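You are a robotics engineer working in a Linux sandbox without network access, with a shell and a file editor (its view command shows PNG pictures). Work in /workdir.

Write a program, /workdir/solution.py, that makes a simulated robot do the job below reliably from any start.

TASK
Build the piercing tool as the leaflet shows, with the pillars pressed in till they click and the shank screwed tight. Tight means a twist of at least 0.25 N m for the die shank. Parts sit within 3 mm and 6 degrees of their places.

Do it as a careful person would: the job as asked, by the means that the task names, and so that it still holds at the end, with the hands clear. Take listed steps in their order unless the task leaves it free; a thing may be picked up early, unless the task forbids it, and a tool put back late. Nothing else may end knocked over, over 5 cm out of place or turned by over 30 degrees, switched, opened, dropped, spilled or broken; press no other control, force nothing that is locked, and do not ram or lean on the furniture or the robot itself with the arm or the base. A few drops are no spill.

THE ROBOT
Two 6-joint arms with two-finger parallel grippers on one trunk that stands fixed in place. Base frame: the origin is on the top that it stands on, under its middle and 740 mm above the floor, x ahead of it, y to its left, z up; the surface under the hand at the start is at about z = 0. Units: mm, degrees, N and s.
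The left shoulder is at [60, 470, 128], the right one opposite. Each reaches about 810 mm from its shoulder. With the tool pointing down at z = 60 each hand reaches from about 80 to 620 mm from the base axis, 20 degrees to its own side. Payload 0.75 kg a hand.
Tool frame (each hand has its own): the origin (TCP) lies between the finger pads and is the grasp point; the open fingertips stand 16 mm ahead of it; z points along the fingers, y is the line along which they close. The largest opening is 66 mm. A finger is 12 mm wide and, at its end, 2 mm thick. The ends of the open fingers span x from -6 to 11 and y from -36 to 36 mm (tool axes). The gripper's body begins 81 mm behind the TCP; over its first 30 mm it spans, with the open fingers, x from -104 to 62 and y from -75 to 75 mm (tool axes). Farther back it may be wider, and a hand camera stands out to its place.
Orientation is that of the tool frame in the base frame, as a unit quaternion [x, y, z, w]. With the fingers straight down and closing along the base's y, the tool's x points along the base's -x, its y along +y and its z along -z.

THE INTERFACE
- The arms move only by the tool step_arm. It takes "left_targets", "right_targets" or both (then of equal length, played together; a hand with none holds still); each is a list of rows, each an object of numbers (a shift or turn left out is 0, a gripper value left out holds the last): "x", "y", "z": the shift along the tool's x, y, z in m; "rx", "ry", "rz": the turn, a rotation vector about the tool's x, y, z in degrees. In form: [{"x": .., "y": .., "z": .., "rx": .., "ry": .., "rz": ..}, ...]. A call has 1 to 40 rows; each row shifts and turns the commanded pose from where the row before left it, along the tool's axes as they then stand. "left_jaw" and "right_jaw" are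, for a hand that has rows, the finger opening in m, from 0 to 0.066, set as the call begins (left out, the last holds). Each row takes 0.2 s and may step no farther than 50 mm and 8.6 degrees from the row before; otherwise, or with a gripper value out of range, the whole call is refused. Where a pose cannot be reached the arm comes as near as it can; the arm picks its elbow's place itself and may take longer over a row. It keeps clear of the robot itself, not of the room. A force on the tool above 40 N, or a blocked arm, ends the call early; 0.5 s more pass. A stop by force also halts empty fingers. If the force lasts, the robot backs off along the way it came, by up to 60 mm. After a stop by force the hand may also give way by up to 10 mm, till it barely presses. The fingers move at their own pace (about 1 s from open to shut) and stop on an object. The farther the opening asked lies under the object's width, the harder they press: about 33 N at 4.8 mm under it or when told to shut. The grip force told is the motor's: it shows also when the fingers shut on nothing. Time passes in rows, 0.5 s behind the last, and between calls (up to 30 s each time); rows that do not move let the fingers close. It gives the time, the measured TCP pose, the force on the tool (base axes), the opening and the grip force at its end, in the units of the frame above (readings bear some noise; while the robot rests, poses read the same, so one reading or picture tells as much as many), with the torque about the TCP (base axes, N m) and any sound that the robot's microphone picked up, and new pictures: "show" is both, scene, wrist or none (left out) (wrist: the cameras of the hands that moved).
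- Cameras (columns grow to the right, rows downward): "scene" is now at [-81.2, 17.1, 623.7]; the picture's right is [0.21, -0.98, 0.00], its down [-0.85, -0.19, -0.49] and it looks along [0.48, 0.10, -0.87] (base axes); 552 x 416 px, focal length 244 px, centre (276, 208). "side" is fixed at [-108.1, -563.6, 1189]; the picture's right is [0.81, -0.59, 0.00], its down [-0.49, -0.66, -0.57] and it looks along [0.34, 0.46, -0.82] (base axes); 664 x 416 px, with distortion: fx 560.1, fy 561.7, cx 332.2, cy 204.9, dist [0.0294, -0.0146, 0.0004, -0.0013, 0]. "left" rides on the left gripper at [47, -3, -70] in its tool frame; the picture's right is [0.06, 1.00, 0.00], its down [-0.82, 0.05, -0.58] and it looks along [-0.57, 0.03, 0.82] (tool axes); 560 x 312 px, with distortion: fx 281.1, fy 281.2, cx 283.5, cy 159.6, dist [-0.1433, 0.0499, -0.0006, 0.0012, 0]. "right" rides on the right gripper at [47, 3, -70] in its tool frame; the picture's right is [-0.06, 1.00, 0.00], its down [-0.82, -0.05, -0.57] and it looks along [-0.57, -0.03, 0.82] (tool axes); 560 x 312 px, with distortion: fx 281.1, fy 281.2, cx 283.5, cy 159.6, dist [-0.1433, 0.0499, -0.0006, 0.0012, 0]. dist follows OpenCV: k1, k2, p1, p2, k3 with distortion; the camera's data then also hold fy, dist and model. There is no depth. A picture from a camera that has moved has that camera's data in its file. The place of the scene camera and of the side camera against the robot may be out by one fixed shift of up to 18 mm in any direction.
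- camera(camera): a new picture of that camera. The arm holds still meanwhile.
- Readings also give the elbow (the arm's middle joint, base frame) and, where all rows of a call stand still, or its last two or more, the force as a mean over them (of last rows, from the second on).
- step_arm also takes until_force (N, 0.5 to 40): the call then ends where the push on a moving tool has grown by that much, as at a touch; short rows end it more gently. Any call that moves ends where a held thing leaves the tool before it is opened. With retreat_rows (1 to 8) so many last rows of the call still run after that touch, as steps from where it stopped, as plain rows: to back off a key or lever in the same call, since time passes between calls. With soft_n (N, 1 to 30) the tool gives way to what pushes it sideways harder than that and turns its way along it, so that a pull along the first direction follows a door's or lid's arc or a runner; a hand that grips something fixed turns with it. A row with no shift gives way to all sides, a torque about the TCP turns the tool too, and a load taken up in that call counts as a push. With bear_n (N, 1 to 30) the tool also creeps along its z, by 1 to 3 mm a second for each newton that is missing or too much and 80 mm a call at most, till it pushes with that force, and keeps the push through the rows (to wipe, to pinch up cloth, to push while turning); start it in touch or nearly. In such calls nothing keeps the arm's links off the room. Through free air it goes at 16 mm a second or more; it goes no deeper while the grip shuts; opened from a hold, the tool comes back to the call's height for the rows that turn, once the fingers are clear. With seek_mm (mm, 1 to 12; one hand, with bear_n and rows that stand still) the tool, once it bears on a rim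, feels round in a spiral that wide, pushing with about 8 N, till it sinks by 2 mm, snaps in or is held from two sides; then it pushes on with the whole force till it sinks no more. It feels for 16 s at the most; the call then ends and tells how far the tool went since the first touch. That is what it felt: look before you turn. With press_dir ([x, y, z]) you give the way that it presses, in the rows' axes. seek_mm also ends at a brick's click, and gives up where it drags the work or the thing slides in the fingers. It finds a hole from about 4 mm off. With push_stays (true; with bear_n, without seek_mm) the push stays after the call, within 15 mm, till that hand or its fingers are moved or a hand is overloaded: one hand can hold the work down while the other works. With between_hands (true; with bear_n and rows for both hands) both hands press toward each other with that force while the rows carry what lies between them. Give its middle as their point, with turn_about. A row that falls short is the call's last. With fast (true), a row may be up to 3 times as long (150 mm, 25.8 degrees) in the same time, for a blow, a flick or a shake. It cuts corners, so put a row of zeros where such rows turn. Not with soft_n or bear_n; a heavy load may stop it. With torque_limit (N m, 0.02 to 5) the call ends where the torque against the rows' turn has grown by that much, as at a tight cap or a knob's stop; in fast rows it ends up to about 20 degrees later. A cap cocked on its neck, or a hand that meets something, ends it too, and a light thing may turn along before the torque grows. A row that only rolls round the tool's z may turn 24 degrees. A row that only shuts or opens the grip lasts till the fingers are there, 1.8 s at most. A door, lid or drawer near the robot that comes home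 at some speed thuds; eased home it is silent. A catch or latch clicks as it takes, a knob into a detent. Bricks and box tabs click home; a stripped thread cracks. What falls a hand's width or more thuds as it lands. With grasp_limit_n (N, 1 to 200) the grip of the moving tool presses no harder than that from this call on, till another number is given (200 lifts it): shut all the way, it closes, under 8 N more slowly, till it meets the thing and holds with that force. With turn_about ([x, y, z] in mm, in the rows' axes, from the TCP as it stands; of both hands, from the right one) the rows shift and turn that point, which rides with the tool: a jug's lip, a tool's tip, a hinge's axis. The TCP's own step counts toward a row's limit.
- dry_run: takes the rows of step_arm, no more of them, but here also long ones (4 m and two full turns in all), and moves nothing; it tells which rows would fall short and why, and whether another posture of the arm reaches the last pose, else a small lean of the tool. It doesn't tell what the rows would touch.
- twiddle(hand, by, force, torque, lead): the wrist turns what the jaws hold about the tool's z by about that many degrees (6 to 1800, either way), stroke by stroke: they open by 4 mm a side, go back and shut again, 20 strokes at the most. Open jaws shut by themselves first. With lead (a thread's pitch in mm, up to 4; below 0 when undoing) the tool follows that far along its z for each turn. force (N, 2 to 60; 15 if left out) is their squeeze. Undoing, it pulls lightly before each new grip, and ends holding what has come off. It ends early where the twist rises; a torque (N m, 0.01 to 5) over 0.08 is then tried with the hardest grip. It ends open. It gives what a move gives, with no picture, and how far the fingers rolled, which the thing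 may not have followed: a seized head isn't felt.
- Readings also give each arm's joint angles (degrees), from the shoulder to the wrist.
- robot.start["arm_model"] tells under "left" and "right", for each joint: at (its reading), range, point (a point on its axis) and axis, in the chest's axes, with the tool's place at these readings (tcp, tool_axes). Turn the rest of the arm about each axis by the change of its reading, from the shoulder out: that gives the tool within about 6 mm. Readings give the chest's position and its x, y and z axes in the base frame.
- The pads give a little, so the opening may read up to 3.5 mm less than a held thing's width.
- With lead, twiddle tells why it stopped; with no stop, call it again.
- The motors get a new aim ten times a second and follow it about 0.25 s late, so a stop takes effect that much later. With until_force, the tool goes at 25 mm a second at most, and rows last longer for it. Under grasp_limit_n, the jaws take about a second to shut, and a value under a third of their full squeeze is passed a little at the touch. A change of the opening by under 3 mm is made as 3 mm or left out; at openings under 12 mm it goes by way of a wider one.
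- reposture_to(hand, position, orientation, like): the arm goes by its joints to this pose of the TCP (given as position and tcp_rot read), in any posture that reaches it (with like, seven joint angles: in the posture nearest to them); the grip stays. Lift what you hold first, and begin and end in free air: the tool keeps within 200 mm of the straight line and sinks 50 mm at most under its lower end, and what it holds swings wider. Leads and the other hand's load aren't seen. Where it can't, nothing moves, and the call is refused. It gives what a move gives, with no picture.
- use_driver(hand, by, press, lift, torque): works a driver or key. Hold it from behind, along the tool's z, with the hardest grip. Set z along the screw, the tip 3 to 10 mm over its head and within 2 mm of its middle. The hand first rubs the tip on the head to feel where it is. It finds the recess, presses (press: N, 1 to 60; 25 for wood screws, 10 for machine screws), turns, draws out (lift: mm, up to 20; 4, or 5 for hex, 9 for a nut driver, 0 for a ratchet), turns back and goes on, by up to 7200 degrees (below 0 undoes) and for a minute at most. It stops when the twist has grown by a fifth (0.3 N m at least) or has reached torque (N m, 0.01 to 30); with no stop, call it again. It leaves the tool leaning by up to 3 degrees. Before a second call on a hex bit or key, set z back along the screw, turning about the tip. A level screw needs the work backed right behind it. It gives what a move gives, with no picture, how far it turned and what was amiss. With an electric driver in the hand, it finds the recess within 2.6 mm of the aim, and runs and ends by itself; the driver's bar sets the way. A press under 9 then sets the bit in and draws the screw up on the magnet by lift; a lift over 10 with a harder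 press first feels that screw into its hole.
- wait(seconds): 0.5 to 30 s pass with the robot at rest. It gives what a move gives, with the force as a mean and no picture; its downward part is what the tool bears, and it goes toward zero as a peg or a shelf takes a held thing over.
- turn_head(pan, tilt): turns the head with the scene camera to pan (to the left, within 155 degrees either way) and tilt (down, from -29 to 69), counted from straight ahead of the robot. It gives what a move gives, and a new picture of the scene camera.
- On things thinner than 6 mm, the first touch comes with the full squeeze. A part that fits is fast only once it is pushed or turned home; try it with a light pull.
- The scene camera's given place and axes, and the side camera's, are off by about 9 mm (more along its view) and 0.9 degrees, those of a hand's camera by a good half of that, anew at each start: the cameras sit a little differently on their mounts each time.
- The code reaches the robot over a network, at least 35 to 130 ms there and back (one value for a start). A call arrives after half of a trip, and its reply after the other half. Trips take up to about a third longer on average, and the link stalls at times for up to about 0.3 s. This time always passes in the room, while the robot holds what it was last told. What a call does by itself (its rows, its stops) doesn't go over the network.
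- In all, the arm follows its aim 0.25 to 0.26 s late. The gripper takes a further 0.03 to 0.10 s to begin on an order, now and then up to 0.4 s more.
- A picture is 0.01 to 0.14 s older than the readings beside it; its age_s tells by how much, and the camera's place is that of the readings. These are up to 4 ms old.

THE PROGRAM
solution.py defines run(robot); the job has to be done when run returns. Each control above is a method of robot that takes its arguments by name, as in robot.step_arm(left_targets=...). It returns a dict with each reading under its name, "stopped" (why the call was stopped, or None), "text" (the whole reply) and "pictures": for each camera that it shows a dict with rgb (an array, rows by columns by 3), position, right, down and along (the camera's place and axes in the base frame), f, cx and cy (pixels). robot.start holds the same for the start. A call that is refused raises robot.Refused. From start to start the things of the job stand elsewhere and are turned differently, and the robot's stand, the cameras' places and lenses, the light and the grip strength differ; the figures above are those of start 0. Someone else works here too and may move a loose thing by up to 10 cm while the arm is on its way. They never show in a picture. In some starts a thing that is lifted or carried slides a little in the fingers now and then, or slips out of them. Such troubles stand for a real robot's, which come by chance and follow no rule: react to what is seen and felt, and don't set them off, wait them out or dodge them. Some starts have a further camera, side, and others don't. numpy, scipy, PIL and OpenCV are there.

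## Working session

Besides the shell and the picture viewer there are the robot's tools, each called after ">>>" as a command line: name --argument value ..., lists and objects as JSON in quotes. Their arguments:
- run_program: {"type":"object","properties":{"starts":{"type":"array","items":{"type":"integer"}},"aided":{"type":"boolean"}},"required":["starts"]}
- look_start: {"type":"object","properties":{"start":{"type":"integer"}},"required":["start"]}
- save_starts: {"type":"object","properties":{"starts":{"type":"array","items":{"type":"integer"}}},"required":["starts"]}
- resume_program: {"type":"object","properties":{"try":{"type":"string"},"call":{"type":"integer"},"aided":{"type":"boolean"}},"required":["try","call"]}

Start 0 reads:
time: 0.0
left_position: [334.5, 111.6, 213.8]
left_tcp_rot: [0.004, 1.0, 0.009, -0.007]
left_wrist_force: [0.7, -0.6, 0.2]
left_moment: [-0.03, 0.0, 0.04]
left_grip_width: 66.1
left_finger_force: 0.1
left_joint angles: [52.6, 19.6, 0.0, 66.0, 0.1, 95.6, 52.1]
left_elbow: [155.0, 346.0, 390.9]
right_position: [365.8, -199.2, 214.6]
right_tcp_rot: [-0.003, 1.0, -0.007, -0.008]
right_wrist_force: [0.0, 1.0, -0.8]
right_moment: [0.0, -0.03, 0.02]
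right_grip_width: 66.1
right_finger_force: 0.2
right_joint angles: [41.5, 10.4, 0.0, 79.2, 0.1, 91.6, 41.1]
right_elbow: [145.0, -395.1, 412.0]
chest position: [0.2, 0.0, 127.9]
chest axes: [[1.0, 0.0, 0.0], [0.0, 1.0, 0.0], [0.0, 0.0, 1.0]]
head pan, tilt: [12.2, 60.9]
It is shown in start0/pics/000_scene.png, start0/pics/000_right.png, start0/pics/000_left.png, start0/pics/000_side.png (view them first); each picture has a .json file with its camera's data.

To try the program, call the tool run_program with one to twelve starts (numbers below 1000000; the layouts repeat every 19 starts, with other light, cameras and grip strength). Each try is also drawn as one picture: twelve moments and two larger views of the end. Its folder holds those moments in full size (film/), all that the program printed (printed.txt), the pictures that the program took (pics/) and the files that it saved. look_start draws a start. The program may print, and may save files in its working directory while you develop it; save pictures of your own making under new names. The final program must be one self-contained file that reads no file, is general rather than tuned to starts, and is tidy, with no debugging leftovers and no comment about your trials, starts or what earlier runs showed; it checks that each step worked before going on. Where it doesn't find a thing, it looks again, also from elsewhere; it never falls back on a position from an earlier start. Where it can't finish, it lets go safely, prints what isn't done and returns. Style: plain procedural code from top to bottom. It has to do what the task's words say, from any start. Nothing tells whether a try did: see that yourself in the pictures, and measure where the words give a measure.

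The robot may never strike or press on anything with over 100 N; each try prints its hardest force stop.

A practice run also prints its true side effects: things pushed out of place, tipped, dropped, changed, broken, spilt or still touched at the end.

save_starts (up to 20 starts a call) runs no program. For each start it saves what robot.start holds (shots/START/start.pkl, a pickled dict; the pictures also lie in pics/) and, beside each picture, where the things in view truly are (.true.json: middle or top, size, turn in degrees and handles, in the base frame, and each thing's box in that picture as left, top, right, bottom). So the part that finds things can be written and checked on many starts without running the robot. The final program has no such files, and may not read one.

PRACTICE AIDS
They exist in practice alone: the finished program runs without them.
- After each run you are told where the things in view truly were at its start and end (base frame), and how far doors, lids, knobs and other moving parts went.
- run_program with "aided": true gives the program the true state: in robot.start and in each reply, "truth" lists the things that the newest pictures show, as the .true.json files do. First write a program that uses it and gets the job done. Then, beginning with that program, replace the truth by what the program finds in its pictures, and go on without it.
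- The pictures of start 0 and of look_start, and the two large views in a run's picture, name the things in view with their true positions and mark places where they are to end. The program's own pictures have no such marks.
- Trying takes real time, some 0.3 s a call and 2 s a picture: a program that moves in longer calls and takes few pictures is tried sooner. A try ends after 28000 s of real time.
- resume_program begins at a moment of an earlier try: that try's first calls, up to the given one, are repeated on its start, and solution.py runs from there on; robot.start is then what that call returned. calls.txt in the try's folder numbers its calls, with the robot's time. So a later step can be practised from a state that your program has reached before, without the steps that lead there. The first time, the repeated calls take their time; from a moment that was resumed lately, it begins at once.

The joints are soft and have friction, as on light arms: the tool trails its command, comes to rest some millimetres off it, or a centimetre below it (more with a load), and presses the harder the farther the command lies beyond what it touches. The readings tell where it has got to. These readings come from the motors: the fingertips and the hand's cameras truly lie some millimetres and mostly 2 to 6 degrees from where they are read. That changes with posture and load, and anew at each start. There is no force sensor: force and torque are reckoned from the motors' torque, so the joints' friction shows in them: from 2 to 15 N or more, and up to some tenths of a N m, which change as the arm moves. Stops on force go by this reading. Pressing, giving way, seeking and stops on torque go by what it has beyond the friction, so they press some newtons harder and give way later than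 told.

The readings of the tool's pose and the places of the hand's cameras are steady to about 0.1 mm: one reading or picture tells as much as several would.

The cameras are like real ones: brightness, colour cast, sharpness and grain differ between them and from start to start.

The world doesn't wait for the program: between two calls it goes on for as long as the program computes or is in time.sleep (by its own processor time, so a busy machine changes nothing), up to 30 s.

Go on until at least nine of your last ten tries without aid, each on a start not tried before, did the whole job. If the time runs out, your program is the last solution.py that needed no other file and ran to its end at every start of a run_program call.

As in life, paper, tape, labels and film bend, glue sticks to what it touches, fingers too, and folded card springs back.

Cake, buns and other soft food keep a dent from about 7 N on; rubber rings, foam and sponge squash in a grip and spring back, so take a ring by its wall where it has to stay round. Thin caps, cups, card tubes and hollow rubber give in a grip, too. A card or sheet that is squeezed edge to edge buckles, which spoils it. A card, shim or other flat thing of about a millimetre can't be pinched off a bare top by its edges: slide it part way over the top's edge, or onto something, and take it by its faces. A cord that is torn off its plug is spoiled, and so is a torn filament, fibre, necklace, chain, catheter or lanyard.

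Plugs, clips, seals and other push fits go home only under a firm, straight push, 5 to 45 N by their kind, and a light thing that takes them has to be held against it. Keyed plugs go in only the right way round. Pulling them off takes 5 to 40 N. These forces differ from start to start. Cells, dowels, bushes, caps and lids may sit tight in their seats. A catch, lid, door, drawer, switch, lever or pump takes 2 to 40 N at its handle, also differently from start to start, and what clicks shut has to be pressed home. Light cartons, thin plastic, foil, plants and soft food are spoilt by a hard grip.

```bash
cd /workdir; ls -laR . | head -50; for f in start0/pics/*.json; do echo $f; cat $f; echo; done; nproc; free -g; python3 -V
```

```text
.:
total 16
drwxr-xr-x  4 agent agent 4096 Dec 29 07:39 .
drwxr-xr-x 22 root  root  4096 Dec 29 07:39 ..
drwxr-xr-x  2 agent agent 4096 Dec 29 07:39 pics
drwxr-xr-x  3 agent agent 4096 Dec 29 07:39 start0

./pics:
total 8
drwxr-xr-x 2 agent agent 4096 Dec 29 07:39 .
drwxr-xr-x 4 agent agent 4096 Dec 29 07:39 ..

./start0:
total 12
drwxr-xr-x 3 agent agent 4096 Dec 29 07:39 .
drwxr-xr-x 4 agent agent 4096 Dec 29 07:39 ..
drwxr-xr-x 2 agent agent 4096 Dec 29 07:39 pics

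./start0/pics:
total 1240
drwxr-xr-x 2 agent agent   4096 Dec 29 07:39 .
drwxr-xr-x 3 agent agent   4096 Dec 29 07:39 ..
-rw-r--r-- 1 agent agent    272 Jan  1  1970 000_left.json
-rw-r--r-- 1 agent agent 234478 Jan  1  1970 000_left.png
-rw-r--r-- 1 agent agent    276 Jan  1  1970 000_right.json
-rw-r--r-- 1 agent agent 236488 Jan  1  1970 000_right.png
-rw-r--r-- 1 agent agent    193 Jan  1  1970 000_scene.json
-rw-r--r-- 1 agent agent 365673 Jan  1  1970 000_scene.png
-rw-r--r-- 1 agent agent    277 Jan  1  1970 000_side.json
-rw-r--r-- 1 agent agent 400013 Jan  1  1970 000_side.png
start0/pics/000_left.json
{"position": [288.6, 108.0, 284.8], "right": [-0.0536, 0.9984, 0.0179], "down": [0.8247, 0.034, 0.5647], "along": [0.5632, 0.045, -0.8252], "f": 281.1, "cx": 283.5, "cy": 159.6, "fy": 281.2, "dist": [-0.1433, 0.0499, -0.0006, 0.0012, 0], "model": "radial", "age_s": 0.099}
start0/pics/000_right.json
{"position": [319.9, -195.6, 285.5], "right": [0.0528, 0.9985, -0.0142], "down": [0.826, -0.0357, 0.5626], "along": [0.5612, -0.0415, -0.8266], "f": 281.1, "cx": 283.5, "cy": 159.6, "fy": 281.2, "dist": [-0.1433, 0.0499, -0.0006, 0.0012, 0], "model": "radial", "age_s": 0.107}
start0/pics/000_scene.json
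{"position": [-81.2, 17.1, 623.7], "right": [0.2118, -0.9773, 0.0], "down": [-0.8537, -0.1851, -0.4867], "along": [0.4756, 0.1031, -0.8736], "f": 244.4, "cx": 276.0, "cy": 208.0, "age_s": 0.12}
start0/pics/000_side.json
{"position": [-108.1, -563.6, 1189.0], "right": [0.8069, -0.5907, 0.0], "down": [-0.4864, -0.6644, -0.5675], "along": [0.3352, 0.4579, -0.8234], "f": 560.1, "cx": 332.2, "cy": 204.9, "fy": 561.7, "dist": [0.0294, -0.0146, 0.0004, -0.0013, 0], "model": "radial", "age_s": 0.127}
2
               total        used        free      shared  buff/cache   available
Mem:               3           0           3           0           0           3
Swap:              0           0           0
Python 3.13.15
```

View /workdir/start0/pics/000_scene.png

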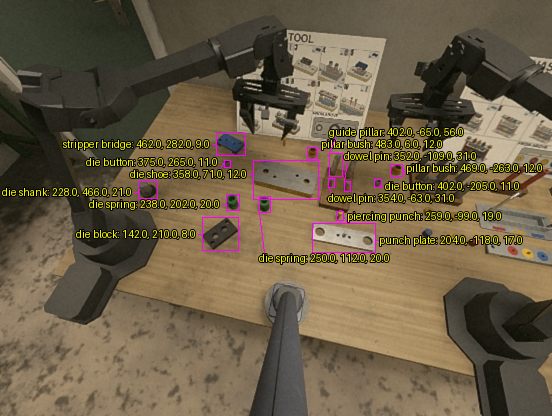

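View /workdir/start0/pics/000_right.png

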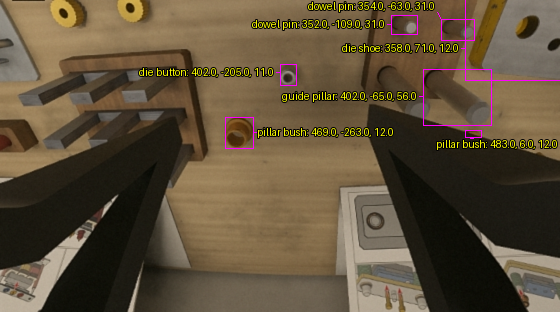

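View /workdir/start0/pics/000_left.png

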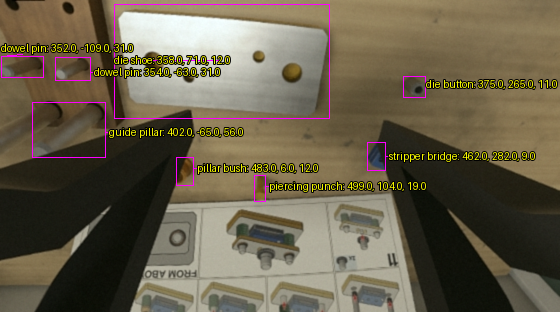

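View /workdir/start0/pics/000_side.png

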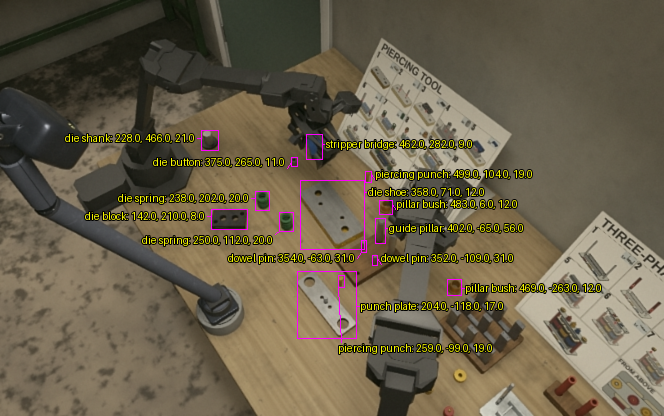

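>>> save_starts --starts '[0,1,2,3,4,5,6,7,8,9,10,11,12,13,14,15,16,17,18]'

```text
shots/0: start.pkl, pics/000_scene.true.json, pics/000_right.true.json, pics/000_left.true.json, pics/000_side.true.json
shots/1: start.pkl, pics/000_scene.true.json, pics/000_right.true.json, pics/000_left.true.json, pics/000_side.true.json
shots/2: start.pkl, pics/000_scene.true.json, pics/000_right.true.json, pics/000_left.true.json, pics/000_side.true.json
shots/3: start.pkl, pics/000_scene.true.json, pics/000_right.true.json, pics/000_left.true.json, pics/000_side.true.json
shots/4: start.pkl, pics/000_scene.true.json, pics/000_right.true.json, pics/000_left.true.json, pics/000_side.true.json
shots/5: start.pkl, pics/000_scene.true.json, pics/000_right.true.json, pics/000_left.true.json, pics/000_side.true.json
shots/6: start.pkl, pics/000_scene.true.json, pics/000_right.true.json, pics/000_left.true.json, pics/000_side.true.json
shots/7: start.pkl, pics/000_scene.true.json, pics/000_right.true.json, pics/000_left.true.json, pics/000_side.true.json
shots/8: start.pkl, pics/000_scene.true.json, pics/000_right.true.json, pics/000_left.true.json, pics/000_side.true.json
shots/9: start.pkl, pics/000_scene.true.json, pics/000_right.true.json, pics/000_left.true.json, pics/000_side.true.json
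shots/10: start.pkl, pics/000_scene.true.json, pics/000_right.true.json, pics/000_left.true.json, pics/000_side.true.json
shots/11: start.pkl, pics/000_scene.true.json, pics/000_right.true.json, pics/000_left.true.json, pics/000_side.true.json
shots/12: start.pkl, pics/000_scene.true.json, pics/000_right.true.json, pics/000_left.true.json, pics/000_side.true.json
shots/13: start.pkl, pics/000_scene.true.json, pics/000_right.true.json, pics/000_left.true.json, pics/000_side.true.json
shots/14: start.pkl, pics/000_scene.true.json, pics/000_right.true.json, pics/000_left.true.json, pics/000_side.true.json
shots/15: start.pkl, pics/000_scene.true.json, pics/000_right.true.json, pics/000_left.true.json, pics/000_side.true.json
shots/16: start.pkl, pics/000_scene.true.json, pics/000_right.true.json, pics/000_left.true.json, pics/000_side.true.json
shots/17: start.pkl, pics/000_scene.true.json, pics/000_right.true.json, pics/000_left.true.json, pics/000_side.true.json
shots/18: start.pkl, pics/000_scene.true.json, pics/000_right.true.json, pics/000_left.true.json, pics/000_side.true.json
```

>>> look_start --start 1

```text
time: 0.0
left_position: [346.0, 65.8, 212.9]
left_tcp_rot: [0.003, 1.0, 0.01, -0.007]
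left_wrist_force: [-0.3, 0.4, -0.3]
left_moment: [-0.03, 0.01, -0.02]
left_grip_width: 66.0
left_finger_force: 0.1
left_joint angles: [54.7, 31.1, 0.0, 47.7, 0.0, 102.6, 54.3]
left_elbow: [179.0, 301.9, 354.2]
right_position: [339.6, -243.1, 250.2]
right_tcp_rot: [-0.003, 1.0, -0.007, -0.008]
right_wrist_force: [0.6, -0.6, 0.3]
right_moment: [0.01, 0.02, -0.02]
right_grip_width: 66.0
right_finger_force: 0.2
right_joint angles: [39.0, 1.1, 0.0, 84.5, 0.0, 95.7, 38.7]
right_elbow: [110.9, -429.1, 426.9]
chest position: [-0.1, -0.1, 127.8]
chest axes: [[1.0, 0.0004, 0.0], [-0.0004, 1.0, 0.0], [0.0, 0.0, 1.0]]
head pan, tilt: [5.5, 60.3]
pictures: runs/002_start1/pics/000_scene.png, runs/002_start1/pics/000_right.png, runs/002_start1/pics/000_left.png, runs/002_start1/pics/000_side.png
```

```bash
cd /workdir; ls shots/0 shots/0/pics; cat shots/0/pics/000_scene.true.json; echo; python3 -c "
import pickle
d=pickle.load(open('shots/0/start.pkl','rb'))
for k,v in d.items():
    if k=='pictures':
        for c,p in v.items(): print(c,{a:(b.shape if a=='rgb' else b) for a,b in p.items()})
    else: print(k,repr(v))
"; pip list 2>/dev/null; which gcc g++ cc
```

```text
shots/0:
pics
start.pkl

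shots/0/pics:
000_left.json
000_left.png
000_left.true.json
000_right.json
000_right.png
000_right.true.json
000_scene.json
000_scene.png
000_scene.true.json
000_side.json
000_side.png
000_side.true.json
{"time_s": 0.0, "things": [{"name": "die shoe", "centre": [358.0, 71.0, 12.0], "size": [184.0, 84.0, 24.0], "yaw": -94.0, "tilt": 0, "foot_top_z": [0.0, 24.0], "box": [253, 160, 318, 199]}, {"name": "die block", "centre": [142.0, 210.0, 8.0], "size": [84.0, 50.0, 16.0], "yaw": -36.0, "tilt": 0, "foot_top_z": [0.0, 16.0], "box": [202, 217, 238, 250]}, {"name": "stripper bridge", "centre": [462.0, 282.0, 9.0], "size": [84.0, 50.0, 17.0], "yaw": -111.0, "tilt": 0, "foot_top_z": [0.0, 17.0], "box": [216, 133, 245, 155]}, {"name": "punch plate", "centre": [204.0, -118.0, 17.0], "size": [166.0, 50.0, 34.0], "yaw": 91.0, "tilt": 0, "foot_top_z": [0.0, 34.0], "box": [312, 223, 375, 252]}, {"name": "dowel pin", "centre": [354.0, -63.0, 31.0], "size": [10.0, 10.0, 50.0], "yaw": -93.0, "tilt": 0, "foot_top_z": [6.0, 56.0], "box": [328, 178, 334, 187]}, {"name": "die button", "centre": [375.0, 265.0, 11.0], "size": [16.0, 16.0, 22.0], "yaw": -149.0, "tilt": 0, "foot_top_z": [0.0, 22.0], "box": [224, 160, 230, 167]}, {"name": "die spring", "centre": [250.0, 112.0, 20.0], "size": [31.0, 29.0, 40.0], "yaw": -110.0, "tilt": 0, "foot_top_z": [0.0, 40.0], "box": [259, 196, 270, 212]}, {"name": "pillar bush", "centre": [469.0, -263.0, 12.0], "size": [32.0, 32.0, 23.0], "yaw": 47.0, "tilt": 0, "foot_top_z": [0.0, 23.0], "box": [390, 164, 402, 176]}, {"name": "piercing punch", "centre": [259.0, -99.0, 19.0], "size": [13.0, 13.0, 38.0], "yaw": 97.0, "tilt": 0, "foot_top_z": [0.0, 38.0], "box": [336, 211, 343, 220]}, {"name": "dowel pin", "centre": [352.0, -109.0, 31.0], "size": [10.0, 10.0, 50.0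], "yaw": -93.0, "tilt": 0, "foot_top_z": [6.0, 56.0], "box": [344, 181, 350, 191]}, {"name": "die button", "centre": [402.0, -205.0, 11.0], "size": [16.0, 16.0, 22.0], "yaw": -166.0, "tilt": 0, "foot_top_z": [0.0, 22.0], "box": [374, 179, 381, 187]}, {"name": "die spring", "centre": [238.0, 202.0, 20.0], "size": [31.0, 29.0, 40.0], "yaw": 84.0, "tilt": 0, "foot_top_z": [0.0, 40.0], "box": [226, 194, 239, 210]}, {"name": "pillar bush", "centre": [483.0, 6.0, 12.0], "size": [32.0, 32.0, 23.0], "yaw": 105.0, "tilt": 0, "foot_top_z": [0.0, 23.0], "box": [307, 147, 317, 158]}, {"name": "piercing punch", "centre": [499.0, 104.0, 19.0], "size": [13.0, 13.0, 38.0], "yaw": -38.0, "tilt": 0, "foot_top_z": [0.0, 38.0]}, {"name": "die shank", "centre": [228.0, 466.0, 21.0], "size": [46.0, 46.0, 42.0], "yaw": -21.0, "tilt": 0, "foot_top_z": [0.0, 42.0], "box": [138, 181, 157, 198]}, {"name": "guide pillar", "centre": [402.0, -65.0, 56.0], "size": [18.0, 18.0, 100.0], "yaw": -93.0, "tilt": 0, "foot_top_z": [6.0, 106.0], "box": [329, 153, 342, 176]}]}
stopped None
text 'time: 0.0\nleft_position: [334.5, 111.6, 213.8]\nleft_tcp_rot: [0.004, 1.0, 0.009, -0.007]\nleft_wrist_force: [0.7, -0.6, 0.2]\nleft_moment: [-0.03, 0.0, 0.04]\nleft_grip_width: 66.1\nleft_finger_force: 0.1\nleft_joint angles: [52.6, 19.6, 0.0, 66.0, 0.1, 95.6, 52.1]\nleft_elbow: [155.0, 346.0, 390.9]\nright_position: [365.8, -199.2, 214.6]\nright_tcp_rot: [-0.003, 1.0, -0.007, -0.008]\nright_wrist_force: [0.0, 1.0, -0.8]\nright_moment: [0.0, -0.03, 0.02]\nright_grip_width: 66.1\nright_finger_force: 0.2\nright_joint angles: [41.5, 10.4, 0.0, 79.2, 0.1, 91.6, 41.1]\nright_elbow: [145.0, -395.1, 412.0]\nchest position: [0.2, 0.0, 127.9]\nchest axes: [[1.0, 0.0, 0.0], [0.0, 1.0, 0.0], [0.0, 0.0, 1.0]]\nhead pan, tilt: [12.2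, 60.9]'
time 0.0
left_position [334.5, 111.6, 213.8]
left_tcp_rot [0.004, 1.0, 0.009, -0.007]
left_wrist_force [0.7, -0.6, 0.2]
left_moment [-0.03, 0.0, 0.04]
left_grip_width 66.1
left_finger_force 0.1
left_joint angles [52.6, 19.6, 0.0, 66.0, 0.1, 95.6, 52.1]
left_elbow [155.0, 346.0, 390.9]
right_position [365.8, -199.2, 214.6]
right_tcp_rot [-0.003, 1.0, -0.007, -0.008]
right_wrist_force [0.0, 1.0, -0.8]
right_moment [0.0, -0.03, 0.02]
right_grip_width 66.1
right_finger_force 0.2
right_joint angles [41.5, 10.4, 0.0, 79.2, 0.1, 91.6, 41.1]
right_elbow [145.0, -395.1, 412.0]
chest position [0.2, 0.0, 127.9]
chest axes [[1.0, 0.0, 0.0], [0.0, 1.0, 0.0], [0.0, 0.0, 1.0]]
head pan, tilt [12.2, 60.9]
scene {'position': array([-81.2,  17.1, 623.7]), 'right': array([ 0.2118, -0.9773,  0.    ]), 'down': array([-0.8537, -0.1851, -0.4867]), 'along': array([ 0.4756,  0.1031, -0.8736]), 'f': 244.4, 'cx': 276.0, 'cy': 208.0, 'age_s': 0.12, 'rgb': (416, 552, 3)}
right {'position': array([ 319.9, -195.6,  285.5]), 'right': array([ 0.0528,  0.9985, -0.0142]), 'down': array([ 0.826 , -0.0357,  0.5626]), 'along': array([ 0.5612, -0.0415, -0.8266]), 'f': 281.1, 'cx': 283.5, 'cy': 159.6, 'fy': 281.2, 'dist': array([-0.1433,  0.0499, -0.0006,  0.0012,  0.    ]), 'model': 'radial', 'age_s': 0.107, 'rgb': (312, 560, 3)}
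left {'position': array([288.6, 108. , 284.8]), 'right': array([-0.0536,  0.9984,  0.0179]), 'down': array([0.8247, 0.034 , 0.5647]), 'along': array([ 0.5632,  0.045 , -0.8252]), 'f': 281.1, 'cx': 283.5, 'cy': 159.6, 'fy': 281.2, 'dist': array([-0.1433,  0.0499, -0.0006,  0.0012,  0.    ]), 'model': 'radial', 'age_s': 0.099, 'rgb': (312, 560, 3)}
side {'position': array([-108.1, -563.6, 1189. ]), 'right': array([ 0.8069, -0.5907,  0.    ]), 'down': array([-0.4864, -0.6644, -0.5675]), 'along': array([ 0.3352,  0.4579, -0.8234]), 'f': 560.1, 'cx': 332.2, 'cy': 204.9, 'fy': 561.7, 'dist': array([ 0.0294, -0.0146,  0.0004, -0.0013,  0.    ]), 'model': 'radial', 'age_s': 0.127, 'rgb': (416, 664, 3)}
arm_model {'left': {'at': [52.55, 19.61, 0.0, 66.04, 0.06, 95.63, 52.13], 'range': [[-175.0, 175.0], [-104.0, 70.0], [0.0, 0.0], [2.0, 178.0], [-175.0, 175.0], [-105.0, 126.0], [-175.0, 175.0]], 'point': [[60.0, 470.0, -48.0], [60.0, 470.0, 0.0], [60.0, 470.0, 0.0], [155.3, 345.5, 262.7], [276.6, 187.2, 277.8], [337.2, 108.1, 285.4], [335.7, 109.8, 180.7]], 'axis': [[0.0, 0.0, -1.0], [0.7939, 0.6081, 0.0], [0.0, 0.0, 0.0], [0.7939, 0.6081, 0.0], [-0.6063, 0.7916, -0.0759], [0.7939, 0.608, -0.0011], [0.0144, -0.017, 0.9998]], 'slides': [False, False, False, False, False, False, False], 'tcp': [334.4, 111.5, 85.7], 'tool_axes': [[-0.9999, 0.0065, 0.0137], [0.0067, 0.9998, 0.0169], [-0.0136, 0.017, -0.9998]]}, 'right': {'at': [41.49, 10.43, 0.0, 79.18, 0.05, 91.63, 41.07], 'range': [[-175.0, 175.0], [-104.0, 70.0], [0.0, 0.0], [2.0, 178.0], [-175.0, 175.0], [-105.0, 126.0], [-175.0, 175.0]], 'point': [[60.0, -470.0, -48.0], [60.0, -470.0, 0.0], [60.0, -470.0, 0.0], [144.6, -395.2, 284.3], [294.4, -262.7, 285.6], [369.3, -196.5, 286.3], [367.5, -197.9, 181.6]], 'axis': [[0.0, 0.0, 1.0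], [-0.6624, 0.7491, 0.0], [0.0, 0.0, 0.0], [-0.6624, 0.7491, 0.0], [0.7491, 0.6624, 0.0068], [-0.6625, 0.7491, 0.0009], [-0.0168, -0.0137, -0.9998]], 'slides': [False, False, False, False, False, False, False], 'tcp': [366.0, -199.2, 86.6], 'tool_axes': [[-0.9999, -0.0064, 0.0161], [-0.0067, 0.9999, -0.0136], [-0.016, -0.0137, -0.9998]]}}which: no gcc in (/usr/local/sbin:/usr/local/bin:/usr/sbin:/usr/bin:/sbin:/bin)
which: no g++ in (/usr/local/sbin:/usr/local/bin:/usr/sbin:/usr/bin:/sbin:/bin)
which: no cc in (/usr/local/sbin:/usr/local/bin:/usr/sbin:/usr/bin:/sbin:/bin)
```

View /workdir/runs/002_start1/pics/000_scene.png

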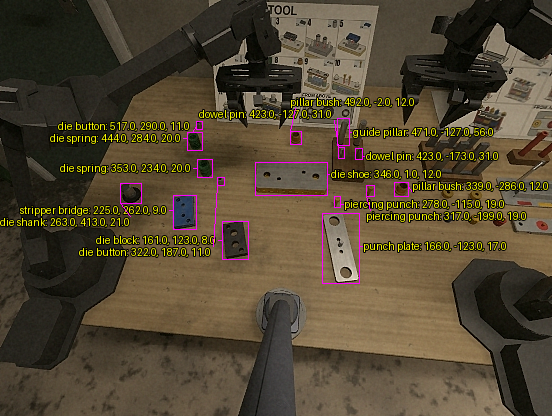

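View /workdir/runs/002_start1/pics/000_side.png

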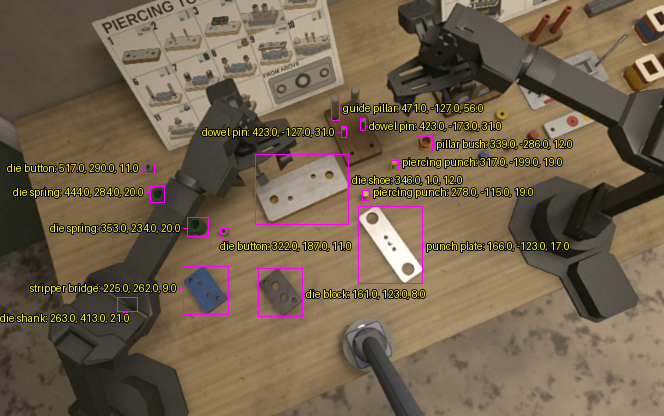

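```bash
cd /workdir; mkdir -p v; python3 -c "
import pickle,cv2,numpy as np,json
print(cv2.__version__, np.__version__)
ims=[]
for s in range(19):
    d=pickle.load(open(f'shots/{s}/start.pkl','rb'))
    p=d['pictures']
    print(s,list(p), d['left_position'],d['right_position'], p['scene']['position'], p['scene']['f'], p['scene']['rgb'].shape, p['left']['f'],p['left']['cx'],p['left']['cy'],p['left']['rgb'].shape,d['chest position'], d['head pan, tilt'])
    im=p['scene']['rgb'][:,:,::-1].copy()
    cv2.putText(im,str(s),(5,25),0,0.9,(0,255,255),2)
    ims.append(im)
ims.append(ims[0]*0)
for k in range(0,20,6):
    g=(ims[k:k+6]+[ims[-1]]*6)[:6]
    cv2.imwrite(f'v/m{k}.png',np.vstack([np.hstack(g[:3]),np.hstack(g[3:])]))
"; python3 -c "
import importlib.metadata as m
print([(d.name,d.version) for d in m.distributions()])"
```

```text
4.12.0 2.3.5
0 ['scene', 'right', 'left', 'side'] [334.5, 111.6, 213.8] [365.8, -199.2, 214.6] [-81.2  17.1 623.7] 244.4 (416, 552, 3) 281.1 283.5 159.6 (312, 560, 3) [0.2, 0.0, 127.9] [12.2, 60.9]
1 ['scene', 'right', 'left', 'side'] [346.0, 65.8, 212.9] [339.6, -243.1, 250.2] [-78.7   7.9 624.5] 283.6 (416, 552, 3) 281.1 283.5 159.6 (312, 560, 3) [-0.1, -0.1, 127.8] [5.5, 60.3]
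2 ['scene', 'right', 'left', 'side'] [320.7, 148.7, 214.6] [323.9, -137.3, 214.1] [-77.3  19.5 627.6] 222.9 (416, 552, 3) 281.1 283.5 159.6 (312, 560, 3) [0.0, -0.1, 127.9] [13.3, 58.2]
3 ['scene', 'right', 'left', 'side'] [329.0, 493.8, 297.9] [394.9, -469.8, 202.4] [-80.3  29.1 627.5] 222.5 (416, 552, 3) 281.1 283.5 159.6 (312, 560, 3) [-0.1, -0.1, 127.8] [20.0, 58.2]
4 ['scene', 'right', 'left', 'side'] [330.3, 125.3, 214.2] [316.6, -156.3, 264.7] [-80.4  13.  623.8] 229.3 (416, 552, 3) 281.1 283.5 159.6 (312, 560, 3) [0.1, -0.1, 128.2] [9.3, 60.8]
5 ['scene', 'right', 'left', 'side'] [344.9, 71.3, 212.8] [353.8, -220.9, 214.7] [-72.    5.5 630.8] 270.2 (416, 552, 3) 281.1 283.5 159.6 (312, 560, 3) [0.1, 0.1, 128.1] [3.6, 56.0]
6 ['scene', 'right', 'left', 'side'] [325.8, 136.8, 215.5] [319.1, -150.3, 258.3] [-81.5   8.9 622.2] 258.4 (416, 552, 3) 281.1 283.5 159.6 (312, 560, 3) [-0.1, 0.0, 128.0] [6.5, 61.9]
7 ['scene', 'right', 'left', 'side'] [325.4, 136.6, 250.8] [368.4, -195.2, 214.6] [-77.6   7.2 625.5] 285.3 (416, 552, 3) 281.1 283.5 159.6 (312, 560, 3) [0.2, 0.0, 128.0] [5.0, 59.6]
8 ['scene', 'right', 'left', 'side'] [358.2, 214.8, 214.8] [274.9, -84.7, 263.6] [-65.9  15.6 638.8] 223.7 (416, 552, 3) 281.1 283.5 159.6 (312, 560, 3) [-0.0, -0.1, 128.0] [9.4, 51.0]
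9 ['scene', 'right', 'left', 'side'] [326.4, 134.9, 268.2] [324.6, -138.4, 246.3] [-82.2   7.6 621.6] 261.5 (416, 552, 3) 281.1 283.5 159.6 (312, 560, 3) [0.2, 0.0, 128.0] [5.6, 62.3]
10 ['scene', 'right', 'left', 'side'] [324.7, 138.6, 215.2] [274.1, -87.6, 274.3] [-79.3   9.7 624.2] 278.5 (416, 552, 3) 281.1 283.5 159.6 (312, 560, 3) [-0.1, 0.1, 128.1] [6.8, 60.5]
11 ['scene', 'right', 'left', 'side'] [304.2, 181.3, 289.9] [335.9, -103.3, 214.3] [-81.3  23.5 625.1] 243.9 (416, 552, 3) 281.1 283.5 159.6 (312, 560, 3) [0.1, 0.1, 128.1] [16.7, 59.9]
12 ['scene', 'right', 'left', 'side'] [324.6, 139.0, 239.8] [317.0, -153.7, 215.3] [-74.7   6.3 628.2] 211.8 (416, 552, 3) 281.1 283.5 159.6 (312, 560, 3) [-0.1, -0.0, 127.9] [4.3, 57.8]
13 ['scene', 'right', 'left', 'side'] [316.7, 157.3, 254.9] [340.6, -87.6, 214.1] [-71.8   7.4 631.1] 265.7 (416, 552, 3) 281.1 283.5 159.6 (312, 560, 3) [-0.1, 0.0, 127.9] [4.8, 55.9]
14 ['scene', 'right', 'left', 'side'] [394.8, 470.4, 210.4] [332.7, -293.0, 216.5] [-73.5  10.5 629.7] 205.6 (416, 552, 3) 281.1 283.5 159.6 (312, 560, 3) [-0.0, 0.0, 128.2] [6.9, 56.7]
15 ['scene', 'right', 'left', 'side'] [335.2, 107.9, 214.4] [320.8, -144.6, 215.5] [-80.6   7.3 622.9] 266.3 (416, 552, 3) 281.1 283.5 159.6 (312, 560, 3) [0.0, -0.1, 128.0] [5.3, 61.4]
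16 ['scene', 'right', 'left', 'side'] [373.3, 187.1, 215.3] [268.8, -102.2, 268.5] [-69.9  -4.7 632.8] 210.4 (416, 552, 3) 281.1 283.5 159.6 (312, 560, 3) [-0.0, 0.1, 127.9] [-3.0, 54.7]
17 ['scene', 'right', 'left', 'side'] [326.7, 133.4, 214.9] [309.9, -167.6, 242.6] [-85.1  12.9 619.8] 284.3 (416, 552, 3) 281.1 283.5 159.6 (312, 560, 3) [0.0, 0.0, 128.1] [9.8, 63.7]
18 ['scene', 'right', 'left', 'side'] [326.7, 132.3, 213.6] [329.7, -126.2, 261.7] [-81.9   6.1 621.7] 270.0 (416, 552, 3) 281.1 283.5 159.6 (312, 560, 3) [0.0, 0.1, 128.1] [4.4, 62.3]
[('opencv-python-headless', '4.12.0.88'), ('PyOpenGL', '3.1.10'), ('scipy', '1.16.1'), ('pillow', '12.3.0'), ('fsspec', '2024.12.0'), ('numpy', '2.3.5'), ('absl-py', '2.2.2'), ('glfw', '2.10.0'), ('mujoco', '3.10.0'), ('etils', '1.12.0'), ('typing_extensions', '4.15.0'), ('importlib_resources', '6.4.4'), ('zipp', '3.21.0')]
```

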